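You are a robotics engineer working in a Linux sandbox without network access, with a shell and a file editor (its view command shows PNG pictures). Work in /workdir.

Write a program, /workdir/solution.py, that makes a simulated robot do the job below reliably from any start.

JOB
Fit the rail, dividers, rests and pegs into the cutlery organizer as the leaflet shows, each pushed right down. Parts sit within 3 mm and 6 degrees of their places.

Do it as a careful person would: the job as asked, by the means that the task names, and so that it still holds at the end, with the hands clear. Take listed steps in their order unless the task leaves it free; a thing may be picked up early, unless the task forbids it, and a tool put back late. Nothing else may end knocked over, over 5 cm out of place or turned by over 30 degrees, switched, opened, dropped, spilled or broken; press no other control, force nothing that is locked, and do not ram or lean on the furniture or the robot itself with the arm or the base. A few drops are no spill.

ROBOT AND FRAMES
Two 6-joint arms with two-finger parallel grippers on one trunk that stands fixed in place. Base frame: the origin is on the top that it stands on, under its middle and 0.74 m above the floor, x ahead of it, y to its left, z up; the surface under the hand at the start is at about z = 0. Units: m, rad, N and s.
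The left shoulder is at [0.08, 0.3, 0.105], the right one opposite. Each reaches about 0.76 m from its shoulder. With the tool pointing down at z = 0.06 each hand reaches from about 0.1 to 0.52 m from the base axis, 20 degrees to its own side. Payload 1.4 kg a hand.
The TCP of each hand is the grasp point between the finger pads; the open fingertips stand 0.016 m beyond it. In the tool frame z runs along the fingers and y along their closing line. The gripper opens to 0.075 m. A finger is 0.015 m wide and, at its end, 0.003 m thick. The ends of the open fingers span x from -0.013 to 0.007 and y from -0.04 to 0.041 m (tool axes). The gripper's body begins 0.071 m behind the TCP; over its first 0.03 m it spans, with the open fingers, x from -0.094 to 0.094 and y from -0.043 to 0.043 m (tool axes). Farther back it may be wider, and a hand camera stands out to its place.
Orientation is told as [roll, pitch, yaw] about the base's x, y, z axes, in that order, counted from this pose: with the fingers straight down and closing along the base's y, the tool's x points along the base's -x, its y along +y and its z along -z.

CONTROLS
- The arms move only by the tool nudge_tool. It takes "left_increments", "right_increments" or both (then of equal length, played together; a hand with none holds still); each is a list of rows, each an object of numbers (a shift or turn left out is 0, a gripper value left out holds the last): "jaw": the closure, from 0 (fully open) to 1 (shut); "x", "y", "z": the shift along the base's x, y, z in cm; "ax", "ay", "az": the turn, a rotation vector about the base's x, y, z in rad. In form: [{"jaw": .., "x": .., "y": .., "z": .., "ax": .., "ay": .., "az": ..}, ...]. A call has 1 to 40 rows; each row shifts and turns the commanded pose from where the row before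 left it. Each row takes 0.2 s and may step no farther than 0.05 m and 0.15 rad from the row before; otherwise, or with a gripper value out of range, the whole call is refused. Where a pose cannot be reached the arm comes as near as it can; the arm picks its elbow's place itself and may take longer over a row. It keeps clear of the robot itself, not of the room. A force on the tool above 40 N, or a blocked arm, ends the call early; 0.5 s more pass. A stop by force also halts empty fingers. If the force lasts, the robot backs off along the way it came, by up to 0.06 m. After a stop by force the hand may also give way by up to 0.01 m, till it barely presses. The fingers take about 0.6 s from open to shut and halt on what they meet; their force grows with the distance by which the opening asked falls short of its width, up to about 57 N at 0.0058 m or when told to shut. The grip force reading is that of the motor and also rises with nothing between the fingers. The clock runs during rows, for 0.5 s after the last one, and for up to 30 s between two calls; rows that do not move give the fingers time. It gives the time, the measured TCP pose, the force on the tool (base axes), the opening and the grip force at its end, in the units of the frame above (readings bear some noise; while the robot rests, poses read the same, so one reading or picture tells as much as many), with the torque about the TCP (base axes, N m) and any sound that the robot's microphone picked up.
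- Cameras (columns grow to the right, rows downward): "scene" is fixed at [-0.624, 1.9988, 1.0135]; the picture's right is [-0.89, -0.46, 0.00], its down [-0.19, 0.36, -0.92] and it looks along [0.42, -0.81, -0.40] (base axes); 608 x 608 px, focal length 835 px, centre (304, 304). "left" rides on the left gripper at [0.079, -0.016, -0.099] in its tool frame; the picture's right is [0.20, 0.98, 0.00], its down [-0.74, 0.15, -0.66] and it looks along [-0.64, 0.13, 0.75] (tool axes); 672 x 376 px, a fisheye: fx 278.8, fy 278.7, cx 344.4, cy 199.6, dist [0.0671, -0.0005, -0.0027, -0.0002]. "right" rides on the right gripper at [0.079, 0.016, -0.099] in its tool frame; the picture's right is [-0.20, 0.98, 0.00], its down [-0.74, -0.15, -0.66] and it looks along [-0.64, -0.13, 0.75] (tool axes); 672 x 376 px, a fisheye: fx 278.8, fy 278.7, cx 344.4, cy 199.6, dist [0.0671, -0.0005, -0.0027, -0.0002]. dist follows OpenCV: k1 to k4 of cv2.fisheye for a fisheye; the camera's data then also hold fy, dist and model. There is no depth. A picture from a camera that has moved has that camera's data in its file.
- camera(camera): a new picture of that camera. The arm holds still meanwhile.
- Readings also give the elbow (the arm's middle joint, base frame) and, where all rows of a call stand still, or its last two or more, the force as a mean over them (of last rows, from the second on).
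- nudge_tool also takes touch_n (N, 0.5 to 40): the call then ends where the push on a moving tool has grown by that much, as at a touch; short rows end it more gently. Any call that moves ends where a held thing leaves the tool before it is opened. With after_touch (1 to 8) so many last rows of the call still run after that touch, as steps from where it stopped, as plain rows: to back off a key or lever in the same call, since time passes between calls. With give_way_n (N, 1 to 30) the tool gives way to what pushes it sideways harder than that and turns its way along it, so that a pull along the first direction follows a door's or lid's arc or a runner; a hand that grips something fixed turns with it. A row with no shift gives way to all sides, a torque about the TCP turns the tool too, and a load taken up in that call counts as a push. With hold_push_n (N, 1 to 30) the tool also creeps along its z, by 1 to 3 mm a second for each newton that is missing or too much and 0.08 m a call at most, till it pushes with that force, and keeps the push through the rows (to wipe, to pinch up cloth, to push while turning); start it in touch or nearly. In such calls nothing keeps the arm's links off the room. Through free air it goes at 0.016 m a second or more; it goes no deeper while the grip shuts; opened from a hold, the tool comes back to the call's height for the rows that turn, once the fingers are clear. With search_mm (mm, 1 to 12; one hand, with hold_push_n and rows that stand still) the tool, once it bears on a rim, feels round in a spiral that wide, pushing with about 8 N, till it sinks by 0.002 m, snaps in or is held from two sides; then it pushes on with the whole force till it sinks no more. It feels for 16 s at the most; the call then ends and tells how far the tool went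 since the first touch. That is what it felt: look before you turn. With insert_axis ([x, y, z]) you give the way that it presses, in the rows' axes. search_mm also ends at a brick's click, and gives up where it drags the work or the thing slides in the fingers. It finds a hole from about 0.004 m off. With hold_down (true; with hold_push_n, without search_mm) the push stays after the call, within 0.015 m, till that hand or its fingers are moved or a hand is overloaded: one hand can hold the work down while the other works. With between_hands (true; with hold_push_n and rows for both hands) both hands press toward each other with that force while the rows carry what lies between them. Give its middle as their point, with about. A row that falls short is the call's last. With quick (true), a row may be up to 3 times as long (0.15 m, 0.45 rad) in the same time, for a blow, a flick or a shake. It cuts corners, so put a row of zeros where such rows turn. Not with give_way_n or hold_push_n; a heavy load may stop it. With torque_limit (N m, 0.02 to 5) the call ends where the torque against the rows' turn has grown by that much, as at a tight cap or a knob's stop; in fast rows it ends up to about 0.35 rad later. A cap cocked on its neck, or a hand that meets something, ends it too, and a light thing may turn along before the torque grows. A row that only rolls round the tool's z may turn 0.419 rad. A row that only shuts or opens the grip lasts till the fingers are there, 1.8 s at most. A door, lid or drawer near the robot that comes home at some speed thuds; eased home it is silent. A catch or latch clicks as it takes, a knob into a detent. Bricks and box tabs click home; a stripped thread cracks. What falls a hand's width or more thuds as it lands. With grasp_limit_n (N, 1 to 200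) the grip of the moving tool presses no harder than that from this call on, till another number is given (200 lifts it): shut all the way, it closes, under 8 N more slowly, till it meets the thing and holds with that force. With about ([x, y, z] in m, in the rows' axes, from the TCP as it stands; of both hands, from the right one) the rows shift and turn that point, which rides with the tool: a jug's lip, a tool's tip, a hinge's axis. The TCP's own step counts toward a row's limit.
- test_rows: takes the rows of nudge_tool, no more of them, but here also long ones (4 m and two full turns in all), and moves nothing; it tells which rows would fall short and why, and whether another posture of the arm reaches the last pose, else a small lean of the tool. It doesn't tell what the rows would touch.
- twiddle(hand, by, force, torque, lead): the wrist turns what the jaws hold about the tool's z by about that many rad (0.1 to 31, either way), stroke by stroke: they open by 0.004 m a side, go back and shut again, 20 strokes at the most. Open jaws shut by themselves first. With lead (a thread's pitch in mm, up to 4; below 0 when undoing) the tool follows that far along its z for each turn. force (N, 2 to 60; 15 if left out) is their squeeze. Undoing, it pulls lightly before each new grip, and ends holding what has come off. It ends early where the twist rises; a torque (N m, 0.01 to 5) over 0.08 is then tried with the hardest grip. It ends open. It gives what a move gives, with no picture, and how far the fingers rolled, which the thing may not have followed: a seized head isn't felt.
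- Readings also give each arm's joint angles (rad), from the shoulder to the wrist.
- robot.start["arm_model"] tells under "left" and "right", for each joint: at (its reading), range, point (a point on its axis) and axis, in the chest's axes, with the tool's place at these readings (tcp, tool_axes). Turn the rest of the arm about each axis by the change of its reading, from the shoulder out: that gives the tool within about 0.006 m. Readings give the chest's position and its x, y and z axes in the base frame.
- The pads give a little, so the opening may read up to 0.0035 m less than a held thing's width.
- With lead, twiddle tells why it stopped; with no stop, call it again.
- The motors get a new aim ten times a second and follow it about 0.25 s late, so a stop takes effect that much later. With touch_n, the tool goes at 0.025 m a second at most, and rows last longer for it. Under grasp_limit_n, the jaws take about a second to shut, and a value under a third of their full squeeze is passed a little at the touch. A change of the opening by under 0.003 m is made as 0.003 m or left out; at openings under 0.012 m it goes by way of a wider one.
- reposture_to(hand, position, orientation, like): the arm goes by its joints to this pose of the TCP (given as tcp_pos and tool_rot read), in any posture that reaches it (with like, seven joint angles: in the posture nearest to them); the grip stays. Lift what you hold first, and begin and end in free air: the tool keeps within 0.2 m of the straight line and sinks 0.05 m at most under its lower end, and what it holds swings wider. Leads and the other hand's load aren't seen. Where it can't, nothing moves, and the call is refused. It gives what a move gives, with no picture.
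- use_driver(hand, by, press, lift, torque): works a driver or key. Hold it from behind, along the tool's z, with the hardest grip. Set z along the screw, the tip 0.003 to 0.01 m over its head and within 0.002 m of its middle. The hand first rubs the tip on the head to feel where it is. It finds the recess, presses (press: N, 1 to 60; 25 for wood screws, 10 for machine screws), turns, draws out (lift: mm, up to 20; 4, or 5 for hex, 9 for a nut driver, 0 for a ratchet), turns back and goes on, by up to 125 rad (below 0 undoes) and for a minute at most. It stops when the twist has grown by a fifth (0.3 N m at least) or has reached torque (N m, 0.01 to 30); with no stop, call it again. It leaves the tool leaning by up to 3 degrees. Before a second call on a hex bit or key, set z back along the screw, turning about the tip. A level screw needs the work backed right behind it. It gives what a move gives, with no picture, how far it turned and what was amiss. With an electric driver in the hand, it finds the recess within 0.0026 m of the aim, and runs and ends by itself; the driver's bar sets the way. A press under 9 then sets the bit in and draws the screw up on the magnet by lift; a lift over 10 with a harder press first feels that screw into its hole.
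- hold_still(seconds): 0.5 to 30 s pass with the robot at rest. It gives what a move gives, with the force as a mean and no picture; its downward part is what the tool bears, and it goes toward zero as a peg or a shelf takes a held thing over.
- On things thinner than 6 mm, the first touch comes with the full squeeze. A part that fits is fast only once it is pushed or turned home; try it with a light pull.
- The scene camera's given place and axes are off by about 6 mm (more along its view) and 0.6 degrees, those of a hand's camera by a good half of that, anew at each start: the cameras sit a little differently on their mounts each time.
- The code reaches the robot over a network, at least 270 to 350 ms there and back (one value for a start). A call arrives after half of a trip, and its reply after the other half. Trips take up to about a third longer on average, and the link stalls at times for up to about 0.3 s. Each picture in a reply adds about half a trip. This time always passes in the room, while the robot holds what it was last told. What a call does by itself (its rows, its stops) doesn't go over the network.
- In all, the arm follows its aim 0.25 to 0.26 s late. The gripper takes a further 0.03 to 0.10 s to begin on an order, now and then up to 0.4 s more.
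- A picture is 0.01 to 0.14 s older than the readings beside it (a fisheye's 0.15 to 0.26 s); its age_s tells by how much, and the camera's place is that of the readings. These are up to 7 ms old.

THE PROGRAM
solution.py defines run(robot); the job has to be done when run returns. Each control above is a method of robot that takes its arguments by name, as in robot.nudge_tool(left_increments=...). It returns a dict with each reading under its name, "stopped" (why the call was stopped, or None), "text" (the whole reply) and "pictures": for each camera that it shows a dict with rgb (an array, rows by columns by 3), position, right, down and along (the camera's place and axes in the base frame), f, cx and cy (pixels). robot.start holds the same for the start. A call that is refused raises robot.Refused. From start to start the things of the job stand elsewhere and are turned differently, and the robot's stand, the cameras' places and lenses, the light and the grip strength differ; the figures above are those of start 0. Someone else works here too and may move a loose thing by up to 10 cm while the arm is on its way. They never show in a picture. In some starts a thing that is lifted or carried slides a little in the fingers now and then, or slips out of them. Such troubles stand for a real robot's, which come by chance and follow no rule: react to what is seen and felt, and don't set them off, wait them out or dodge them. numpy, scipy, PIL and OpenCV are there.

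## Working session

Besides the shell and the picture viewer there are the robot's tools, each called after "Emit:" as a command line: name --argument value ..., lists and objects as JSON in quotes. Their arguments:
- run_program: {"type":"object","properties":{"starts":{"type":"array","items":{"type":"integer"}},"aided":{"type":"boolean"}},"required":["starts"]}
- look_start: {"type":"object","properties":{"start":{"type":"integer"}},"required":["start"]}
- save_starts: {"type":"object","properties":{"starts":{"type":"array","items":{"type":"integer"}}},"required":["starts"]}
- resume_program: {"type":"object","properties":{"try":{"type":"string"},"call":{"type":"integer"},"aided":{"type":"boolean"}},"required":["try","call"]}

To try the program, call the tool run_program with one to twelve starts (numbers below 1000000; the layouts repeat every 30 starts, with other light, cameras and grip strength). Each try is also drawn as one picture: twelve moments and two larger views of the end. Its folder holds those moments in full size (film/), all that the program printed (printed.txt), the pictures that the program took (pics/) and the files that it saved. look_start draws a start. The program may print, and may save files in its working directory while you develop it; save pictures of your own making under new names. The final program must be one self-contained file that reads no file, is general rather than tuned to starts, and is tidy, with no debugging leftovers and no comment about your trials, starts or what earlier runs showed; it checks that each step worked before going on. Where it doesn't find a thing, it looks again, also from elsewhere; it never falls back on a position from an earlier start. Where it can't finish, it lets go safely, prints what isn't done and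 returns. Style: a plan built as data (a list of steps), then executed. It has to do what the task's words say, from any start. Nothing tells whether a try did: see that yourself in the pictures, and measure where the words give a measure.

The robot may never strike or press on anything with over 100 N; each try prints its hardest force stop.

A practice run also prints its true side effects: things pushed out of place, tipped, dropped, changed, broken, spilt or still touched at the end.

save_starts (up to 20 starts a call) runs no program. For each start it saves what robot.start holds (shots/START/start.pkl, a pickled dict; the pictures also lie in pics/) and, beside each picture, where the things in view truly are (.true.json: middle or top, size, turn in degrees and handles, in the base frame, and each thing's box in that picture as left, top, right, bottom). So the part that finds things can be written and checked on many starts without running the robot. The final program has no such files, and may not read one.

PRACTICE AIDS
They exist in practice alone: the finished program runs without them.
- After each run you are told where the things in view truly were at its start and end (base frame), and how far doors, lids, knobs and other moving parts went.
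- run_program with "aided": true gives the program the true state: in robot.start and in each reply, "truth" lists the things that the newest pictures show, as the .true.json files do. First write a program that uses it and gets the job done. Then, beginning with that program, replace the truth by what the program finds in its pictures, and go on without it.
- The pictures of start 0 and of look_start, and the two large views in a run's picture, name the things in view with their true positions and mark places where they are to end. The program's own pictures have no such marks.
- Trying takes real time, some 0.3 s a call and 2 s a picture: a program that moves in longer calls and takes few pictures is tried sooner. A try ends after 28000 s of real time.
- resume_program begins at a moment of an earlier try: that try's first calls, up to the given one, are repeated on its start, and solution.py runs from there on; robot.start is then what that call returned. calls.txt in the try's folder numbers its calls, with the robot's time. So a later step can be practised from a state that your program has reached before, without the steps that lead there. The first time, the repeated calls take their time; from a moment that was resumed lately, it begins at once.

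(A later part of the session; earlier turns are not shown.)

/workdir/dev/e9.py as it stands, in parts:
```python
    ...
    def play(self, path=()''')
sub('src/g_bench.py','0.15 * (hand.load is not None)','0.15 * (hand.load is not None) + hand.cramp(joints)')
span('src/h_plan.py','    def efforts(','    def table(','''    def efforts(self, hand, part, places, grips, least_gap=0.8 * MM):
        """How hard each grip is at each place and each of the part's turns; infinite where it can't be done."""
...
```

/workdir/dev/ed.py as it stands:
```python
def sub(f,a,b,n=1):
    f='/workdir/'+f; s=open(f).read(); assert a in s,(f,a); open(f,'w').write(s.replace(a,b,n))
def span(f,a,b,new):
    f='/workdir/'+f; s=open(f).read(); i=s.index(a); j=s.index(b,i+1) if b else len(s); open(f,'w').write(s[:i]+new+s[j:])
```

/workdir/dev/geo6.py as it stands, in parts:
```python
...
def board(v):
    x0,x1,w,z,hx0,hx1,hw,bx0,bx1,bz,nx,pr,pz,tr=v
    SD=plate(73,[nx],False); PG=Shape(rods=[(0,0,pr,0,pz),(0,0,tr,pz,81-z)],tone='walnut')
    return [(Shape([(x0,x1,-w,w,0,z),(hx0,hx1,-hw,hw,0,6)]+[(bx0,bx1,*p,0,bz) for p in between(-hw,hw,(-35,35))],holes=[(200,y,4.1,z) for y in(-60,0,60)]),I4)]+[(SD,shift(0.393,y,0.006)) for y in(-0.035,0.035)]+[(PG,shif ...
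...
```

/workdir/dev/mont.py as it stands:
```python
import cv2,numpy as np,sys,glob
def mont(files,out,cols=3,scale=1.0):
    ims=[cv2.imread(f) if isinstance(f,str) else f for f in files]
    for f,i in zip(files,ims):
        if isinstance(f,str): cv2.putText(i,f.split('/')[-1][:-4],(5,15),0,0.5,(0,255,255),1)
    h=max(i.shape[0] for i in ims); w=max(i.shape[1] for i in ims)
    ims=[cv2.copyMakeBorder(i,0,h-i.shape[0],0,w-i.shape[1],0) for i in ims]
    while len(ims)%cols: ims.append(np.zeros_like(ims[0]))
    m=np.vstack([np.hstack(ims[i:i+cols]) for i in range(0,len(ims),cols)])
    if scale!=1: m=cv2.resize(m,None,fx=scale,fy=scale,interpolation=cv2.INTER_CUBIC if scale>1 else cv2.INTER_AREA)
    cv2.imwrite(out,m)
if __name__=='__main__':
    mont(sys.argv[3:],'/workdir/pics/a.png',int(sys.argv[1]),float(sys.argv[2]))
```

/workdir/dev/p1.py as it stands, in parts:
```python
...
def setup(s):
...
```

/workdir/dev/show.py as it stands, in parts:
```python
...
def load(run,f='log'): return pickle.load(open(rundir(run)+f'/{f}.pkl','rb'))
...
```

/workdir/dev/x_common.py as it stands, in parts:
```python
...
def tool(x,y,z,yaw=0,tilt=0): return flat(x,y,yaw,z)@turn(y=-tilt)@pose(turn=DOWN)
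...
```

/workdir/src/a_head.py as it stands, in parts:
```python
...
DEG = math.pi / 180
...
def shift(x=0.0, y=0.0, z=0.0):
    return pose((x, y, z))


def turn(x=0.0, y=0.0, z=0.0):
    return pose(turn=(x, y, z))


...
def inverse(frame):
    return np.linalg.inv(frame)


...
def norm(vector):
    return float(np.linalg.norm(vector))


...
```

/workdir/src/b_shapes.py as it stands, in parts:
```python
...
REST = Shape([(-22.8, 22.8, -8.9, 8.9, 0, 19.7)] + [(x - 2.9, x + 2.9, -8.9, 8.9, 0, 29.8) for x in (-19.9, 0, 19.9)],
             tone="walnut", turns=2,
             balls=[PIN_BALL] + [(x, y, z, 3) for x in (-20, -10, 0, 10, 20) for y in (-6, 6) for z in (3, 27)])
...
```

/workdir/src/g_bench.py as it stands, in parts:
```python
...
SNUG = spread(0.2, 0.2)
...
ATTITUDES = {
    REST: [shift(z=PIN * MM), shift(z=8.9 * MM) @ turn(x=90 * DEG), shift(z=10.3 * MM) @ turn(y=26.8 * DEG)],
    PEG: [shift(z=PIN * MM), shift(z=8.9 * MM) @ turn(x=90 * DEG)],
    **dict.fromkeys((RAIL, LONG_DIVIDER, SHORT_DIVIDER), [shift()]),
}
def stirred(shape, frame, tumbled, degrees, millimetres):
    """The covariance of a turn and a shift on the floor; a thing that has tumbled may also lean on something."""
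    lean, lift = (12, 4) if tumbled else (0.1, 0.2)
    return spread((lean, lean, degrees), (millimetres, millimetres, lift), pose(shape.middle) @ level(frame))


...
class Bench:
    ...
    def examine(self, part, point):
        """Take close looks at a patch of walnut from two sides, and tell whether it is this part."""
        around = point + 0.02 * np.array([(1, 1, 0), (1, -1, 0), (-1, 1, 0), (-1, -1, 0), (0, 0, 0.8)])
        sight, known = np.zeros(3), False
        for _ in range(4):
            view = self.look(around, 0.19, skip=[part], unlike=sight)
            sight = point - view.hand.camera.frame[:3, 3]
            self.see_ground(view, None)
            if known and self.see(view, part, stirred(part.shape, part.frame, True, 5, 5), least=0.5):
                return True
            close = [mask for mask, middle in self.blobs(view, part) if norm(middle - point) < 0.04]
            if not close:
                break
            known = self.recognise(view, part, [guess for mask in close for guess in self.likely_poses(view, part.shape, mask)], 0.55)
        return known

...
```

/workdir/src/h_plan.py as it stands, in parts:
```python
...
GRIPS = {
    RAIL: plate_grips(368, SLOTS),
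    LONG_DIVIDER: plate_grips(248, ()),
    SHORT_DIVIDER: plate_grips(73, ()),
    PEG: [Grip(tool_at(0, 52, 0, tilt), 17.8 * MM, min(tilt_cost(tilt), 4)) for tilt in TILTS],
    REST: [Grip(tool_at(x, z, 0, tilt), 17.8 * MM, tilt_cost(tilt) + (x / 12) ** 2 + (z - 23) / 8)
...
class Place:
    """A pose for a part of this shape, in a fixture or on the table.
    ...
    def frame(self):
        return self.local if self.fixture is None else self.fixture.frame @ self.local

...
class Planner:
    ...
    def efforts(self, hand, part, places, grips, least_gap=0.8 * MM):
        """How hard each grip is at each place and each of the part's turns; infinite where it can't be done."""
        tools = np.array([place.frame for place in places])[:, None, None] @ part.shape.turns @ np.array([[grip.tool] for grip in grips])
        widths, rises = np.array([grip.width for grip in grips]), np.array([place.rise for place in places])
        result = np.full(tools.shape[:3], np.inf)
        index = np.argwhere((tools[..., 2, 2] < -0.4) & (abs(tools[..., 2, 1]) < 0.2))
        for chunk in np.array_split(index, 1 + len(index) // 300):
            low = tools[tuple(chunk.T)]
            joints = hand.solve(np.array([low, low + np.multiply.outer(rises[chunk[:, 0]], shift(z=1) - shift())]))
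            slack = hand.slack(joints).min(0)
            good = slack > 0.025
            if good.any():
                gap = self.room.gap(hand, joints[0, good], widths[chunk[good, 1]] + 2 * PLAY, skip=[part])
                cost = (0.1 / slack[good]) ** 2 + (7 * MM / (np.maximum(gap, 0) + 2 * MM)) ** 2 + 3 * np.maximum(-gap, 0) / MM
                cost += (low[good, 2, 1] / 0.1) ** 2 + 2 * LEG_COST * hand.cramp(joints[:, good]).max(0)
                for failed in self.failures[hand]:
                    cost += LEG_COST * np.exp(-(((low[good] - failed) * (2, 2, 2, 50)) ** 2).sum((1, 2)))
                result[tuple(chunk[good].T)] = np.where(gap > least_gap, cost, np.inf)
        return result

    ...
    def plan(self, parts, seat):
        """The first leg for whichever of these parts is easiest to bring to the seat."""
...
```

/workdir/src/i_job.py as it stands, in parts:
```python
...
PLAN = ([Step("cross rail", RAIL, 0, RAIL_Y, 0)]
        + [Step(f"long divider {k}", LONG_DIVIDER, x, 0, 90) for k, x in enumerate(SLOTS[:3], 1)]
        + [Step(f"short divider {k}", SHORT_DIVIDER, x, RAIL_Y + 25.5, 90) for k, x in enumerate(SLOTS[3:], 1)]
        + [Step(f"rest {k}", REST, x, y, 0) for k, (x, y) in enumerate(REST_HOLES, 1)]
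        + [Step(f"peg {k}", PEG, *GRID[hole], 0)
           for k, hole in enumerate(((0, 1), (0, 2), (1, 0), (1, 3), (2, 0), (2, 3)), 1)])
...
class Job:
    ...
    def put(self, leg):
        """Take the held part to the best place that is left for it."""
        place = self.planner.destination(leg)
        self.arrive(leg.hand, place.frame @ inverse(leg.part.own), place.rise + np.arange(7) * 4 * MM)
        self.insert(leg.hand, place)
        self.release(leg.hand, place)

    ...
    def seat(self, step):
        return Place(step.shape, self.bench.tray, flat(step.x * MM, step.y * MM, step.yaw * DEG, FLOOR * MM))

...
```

View /workdir/pics/b.png

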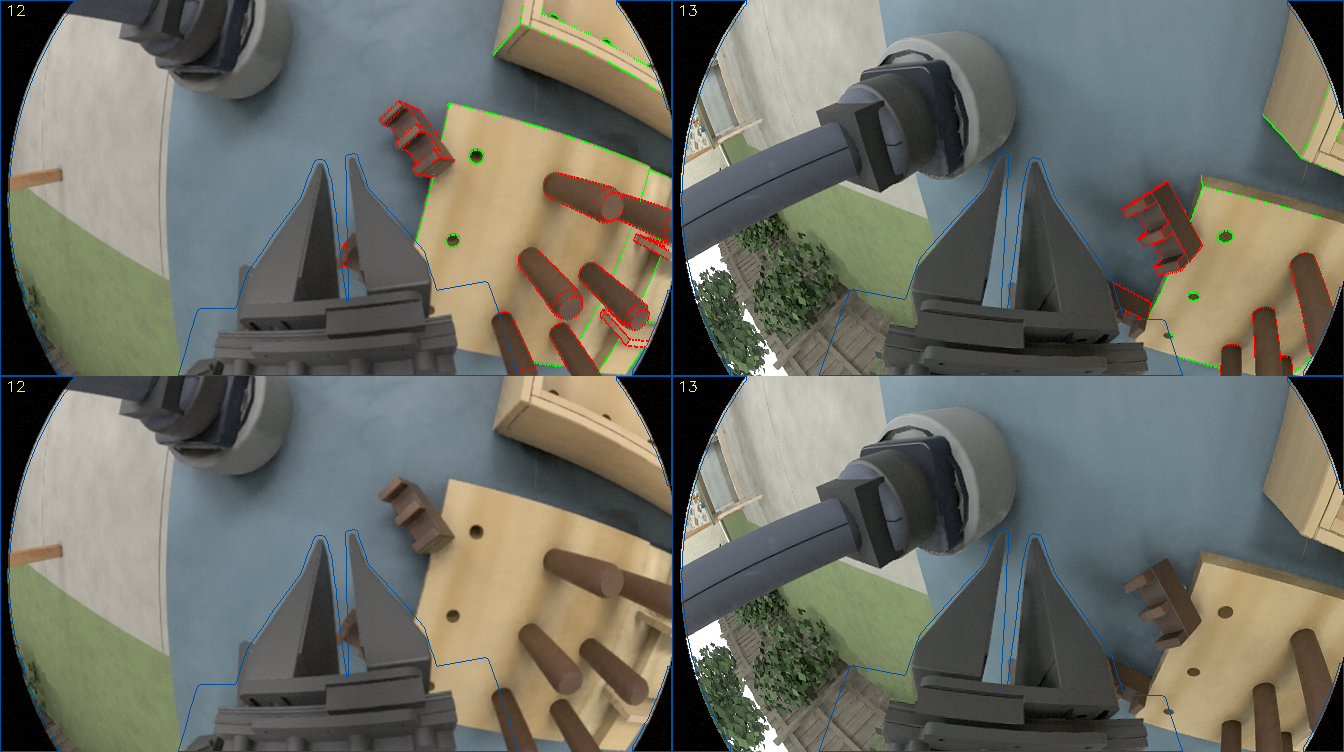

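View /workdir/pics/a.png

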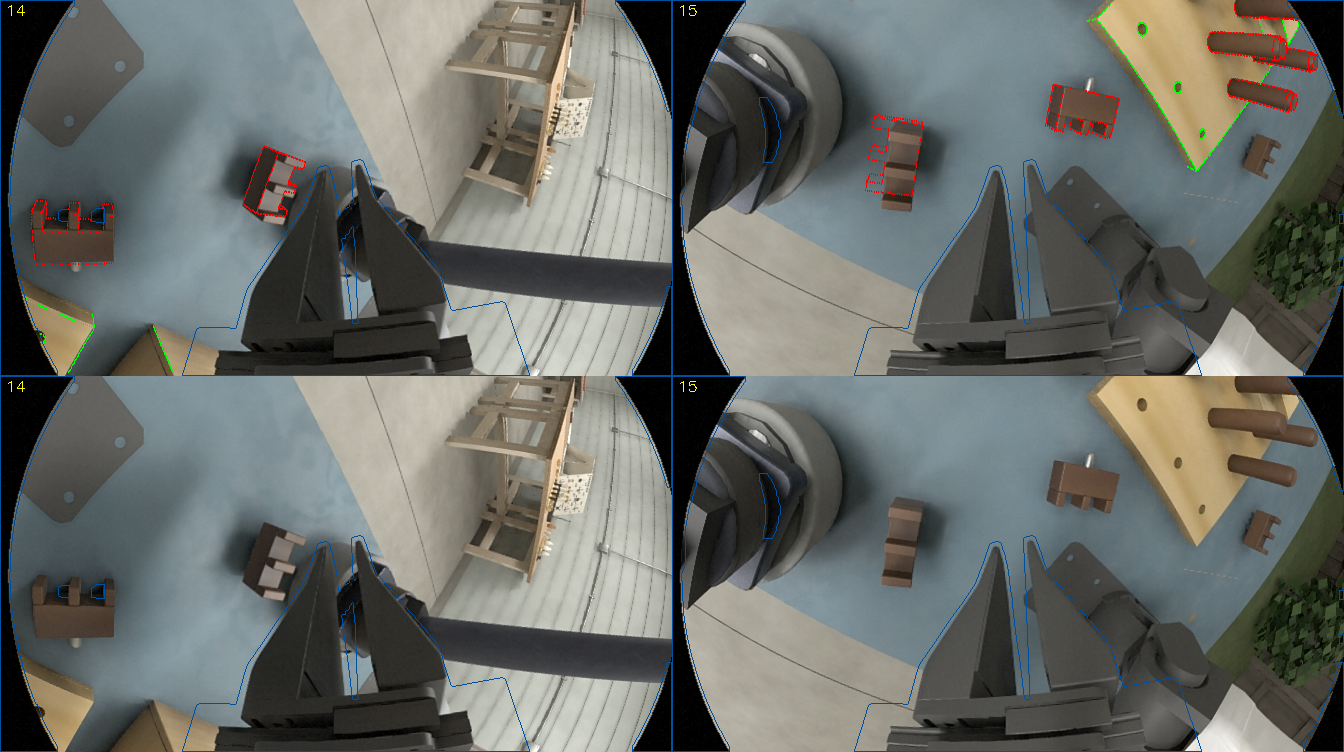

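```bash
cd /workdir/dev; cat p1.py; cat lib.py | head -30
```

```text
from lib import *
def truth(s):
    T={}
    for f in glob.glob(f'/workdir/shots/{s}/pics/*.true.json'):
        for t in json.load(open(f))['things']: T[t['name'],tuple(t['centre'])]=t
    return list(T.values())
def setup(s):
    class R: start=pickle.load(open(f'/workdir/shots/{s}/start.pkl','rb'))
    job=Job(R); b=job.bench; T=truth(s)
    by=lambda n:[t for t in T if t['name']==n]
    t=by('cutlery organizer')[0]; b.tray.put(None,flat(*t['centre'][:2],t['yaw']*DEG),SNUG)
    r=by('cross rail')[0]; b.rack.put(None,flat(r['centre'][0]-0.055,r['centre'][1]-0.06,0),SNUG)
    sd=by('short divider'); b.board.put(None,flat(sd[0]['centre'][0]-0.088,np.mean([u['centre'][1] for u in sd]),0),SNUG)
    b.middle=(b.rack.frame[1,3]+b.board.frame[1,3])/2
    front = max(carry(f.frame, f.shape.corners)[:, 0].max() for f in (b.tray,b.rack,b.board)) + 0.015
    b.room.fences = [(SURROUNDINGS, shift(y=b.middle)),(LEAFLET, shift(front, b.tray.frame[1, 3]) @ turn(y=LEAFLET_LEAN))]
    for u in by('cutlery rest'):
        k=2 if u['tilt']>60 else 3 if u['tilt']>10 else 0 if u['centre'][2]<0.023 else 1
        F=turn(z=u['yaw']*DEG)@ATTITUDES[REST][k]; c=carry(F,(0,0,0.01))
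        b.add('rest',REST).put(None,shift(u['centre'][0]-c[0],u['centre'][1]-c[1])@F,SNUG)
    return job,T
def simulate(s):
    job,T=setup(s); b=job.bench; out=[]
    for st in PLAN:
        spare=[t for t in b.things if t.shape is st.shape and t not in job.fitted.values()]; txt=''
        for k in range(5 if spare else 0):
            try:
                leg=job.planner.plan(spare,job.seat(st)); p=leg.part; spare=[p]
                if not k: txt+='%.0f'%leg.cost
                p.put(leg.hand.tool,inverse(leg.grip.tool),SNUG); leg.hand.load=p
                pl=job.planner.destination(leg); leg.hand.load=None; p.put(pl.fixture,pl.local,SNUG); txt+=leg.hand.name[0]
                if st.shape in (RAIL,LONG_DIVIDER): txt+='%+.0f'%(leg.grip.tool[0,3]*1000*np.sign(leg.grip.tool[0,0]))
                if job.seat(st).holds(p): job.fitted[st]=p; break
            except Trouble as e: txt+='FAIL'; break
        out.append(txt)
    print(s,' '.join(out),'n%d'%len([t for t in b.things if t.shape is REST]),flush=True)
if __name__=='__main__':
    for s in sys.argv[1:]:
        t0=time.time(); simulate(int(s))
import sys,glob,pickle,json,time,os
import numpy as np,cv2
np.set_printoptions(precision=3,suppress=True,linewidth=170)
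for _f in sorted(glob.glob('/workdir/src/*.py')): exec(compile(open(_f).read(),_f,'exec'))
sys.path.insert(0,'/workdir/dev')
from mont import mont
def loadpic(f):
    j=json.load(open(f[:-4]+'.json')); j['rgb']=cv2.imread(f)[...,::-1]; return Picture(j)
def overlay(pic,items,k=1.5,gamma=0.75,crop=None,label=None):
    im=(255*(pic.rgb[...,::-1]/255.)**gamma).astype(np.uint8); im=np.ascontiguousarray(im)
    cs,_=cv2.findContours(pic.blind,cv2.RETR_LIST,cv2.CHAIN_APPROX_NONE); cv2.drawContours(im,cs,-1,(160,80,0),1)
    im=cv2.resize(im,None,fx=k,fy=k,interpolation=cv2.INTER_CUBIC)
    for it in items:
        shape,frame,col=it[:3]; up=it[3] if len(it)>3 else frame[:3,2]; scr=it[4] if len(it)>4 else ()
        c=Contour(pic,shape if isinstance(shape,list) else [(shape,np.eye(4))],frame,up,scr,700)
        for (u,v),sg in zip((pic.project(carry(frame,c.places))+0.5)*k-0.5,c.signed):
            cv2.circle(im,(int(round(u)),int(round(v))),1 if k>=2 else 0,col,-1)
            if k<2: im[int(round(v)):int(round(v))+2,int(round(u))]=col
    if crop: x0,y0,x1,y1=[int(v*k) for v in crop]; im=im[y0:y1,x0:x1].copy()
    if label: cv2.putText(im,label,(5,15),0,0.5,(0,255,255),1)
    return im
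def ortho(pic,frame,org,ex,ey,xr,yr,res=0.4,grid=10,gamma=0.75):
    """rectify on a plane of the object frame (mm)"""
    xs=np.arange(xr[0],xr[1],res); ys=np.arange(yr[1],yr[0],-res)
    X,Y=np.meshgrid(xs,ys); P=(np.array(org)+X[...,None]*np.array(ex)+Y[...,None]*np.array(ey))*MM
    m=pic.project(carry(frame,P)).astype(np.float32)
    im=cv2.remap(np.ascontiguousarray((255*(pic.rgb[...,::-1]/255.)**gamma).astype(np.uint8)),m[...,0],m[...,1],cv2.INTER_CUBIC)
    for x in np.arange(np.ceil(xr[0]/grid),xr[1]/grid)*grid:
        u=int(round((x-xr[0])/res))
        if round(x/grid)%2==0: cv2.putText(im,'%d'%round(x),(u-12,12),0,0.35,(0,255,255))
```

```bash
cd /workdir/dev; PYTHONPATH=. python3 - <<'EOF'
from ed import *
sub('src/h_plan.py','(abs(tools[..., 2, 1]) < 0.2))','(abs(tools[..., 2, 1]) < 0.2 + 0.3 * aslant[:, None, None]))')
sub('src/h_plan.py','''        result = np.full(tools.shape[:3], np.inf)
        index''','''        aslant = np.array([0.1 < abs(place.frame[2, 2]) < 0.99 for place in places])
        result = np.full(tools.shape[:3], np.inf)
        index''')
sub('src/g_bench.py','stirred(part.shape, part.frame, True, 5, 5), least=0.5)','stirred(part.shape, part.frame, True, 5, 5), least=0.6)')
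EOF
cat > p2.py <<'EOF'
from p1 import *
from show import load
for run,i in (('025_17',13),('025_47',13),('025_47',44)):
    L=load(run); T=L[i]['things']; job,_=setup(17); b=job.bench
    B=dict(T[:3])['board']; r=[f for n,f in T if n=='rest' and 0.5<f[2,2]<0.97][0]
    rests=[t for t in b.things if t.shape is REST]
    p=min(rests,key=lambda t:norm(t.frame[:3,3]-r[:3,3])); p.put(None,b.board.frame@inverse(B)@r,SNUG)
    print(p.frame[2,:3],p.frame[:3,3])
    try:
        leg=job.planner.plan([p],job.seat(PLAN[8])); print(leg.cost,leg.hand.name,leg.grip.width,leg.grip.tool[:3,3],(p.frame@leg.grip.tool)[2,:3])
    except Trouble as e: print(e)
    for h in b.hands:
        pl=Place(REST,None,p.own); e=job.planner.efforts(h,p,[pl],GRIPS[REST]); print(h.name,np.isfinite(e).sum(),e.min())
EOF
ls ../shots | tr '\n' ' '; python3 p2.py
```

```text
0 1 10 11 12 13 14 15 16 17 18 19 2 20 21 22 23 24 25 26 27 28 29 3 4 5 6 7 8 9 Traceback (most recent call last):
  File "/workdir/dev/p2.py", line 4, in <module>
    L=load(run); T=L[i]['things']; job,_=setup(17); b=job.bench
                                         ~~~~~^^^^
  File "/workdir/dev/p1.py", line 19, in setup
    F=turn(z=u['yaw']*DEG)@ATTITUDES[REST][k]; c=carry(F,(0,0,0.01))
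                           ~~~~~~~~~~~~~~~^^^
IndexError: list index out of range
```

```bash
cd /workdir/dev; PYTHONPATH=. python3 - <<'EOF'
from ed import *
sub('dev/p1.py',"""        k=2 if u['tilt']>60 else 3 if u['tilt']>10 else 0 if u['centre'][2]<0.023 else 1
        F=turn(z=u['yaw']*DEG)@ATTITUDES[REST][k];""","""        k=1 if u['tilt']>60 else 2 if u['tilt']>10 else 0
        F=shift(z=0.0057*(k==0 and u['centre'][2]>0.023))@turn(z=u['yaw']*DEG)@ATTITUDES[REST][k];""")
EOF
python3 p2.py
```

```text
[-0.349 -0.265  0.899] [ 0.166 -0.058  0.012]
17.99535617371084 left 0.0178 [-0.012  0.     0.023] [-0.163  0.265 -0.95 ]
left 36 8.177351870540594
right 123 7.240614324370623
[-0.343 -0.256  0.904] [ 0.166 -0.059  0.011]
17.280095803253595 left 0.0178 [-0.012  0.     0.023] [-0.157  0.256 -0.954]
left 38 7.462091500083354
right 123 6.80880813047211
[-0.351 -0.281  0.893] [ 0.166 -0.058  0.01 ]
19.329740305014177 left 0.0178 [-0.012  0.     0.023] [-0.166  0.281 -0.945]
left 26 9.511736001843932
right 115 8.171231170885116
```

```bash
cd /workdir/dev; PYTHONPATH=. python3 - <<'EOF'
from ed import *
sub('src/h_plan.py','aslant = np.array([0.1 < abs(place.frame[2, 2]) < 0.99 for place in places])','aslant = np.array([abs(place.frame[2, :3]).max() < 0.99 for place in places])')
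EOF
python3 p2.py | head -2; cd ..; dev/mk.sh dev/trace.py
```

```text
[-0.349 -0.265  0.899] [ 0.166 -0.058  0.012]
17.99535617371084 left 0.0178 [-0.012  0.     0.023] [-0.163  0.265 -0.95 ]
2006 solution.py
```

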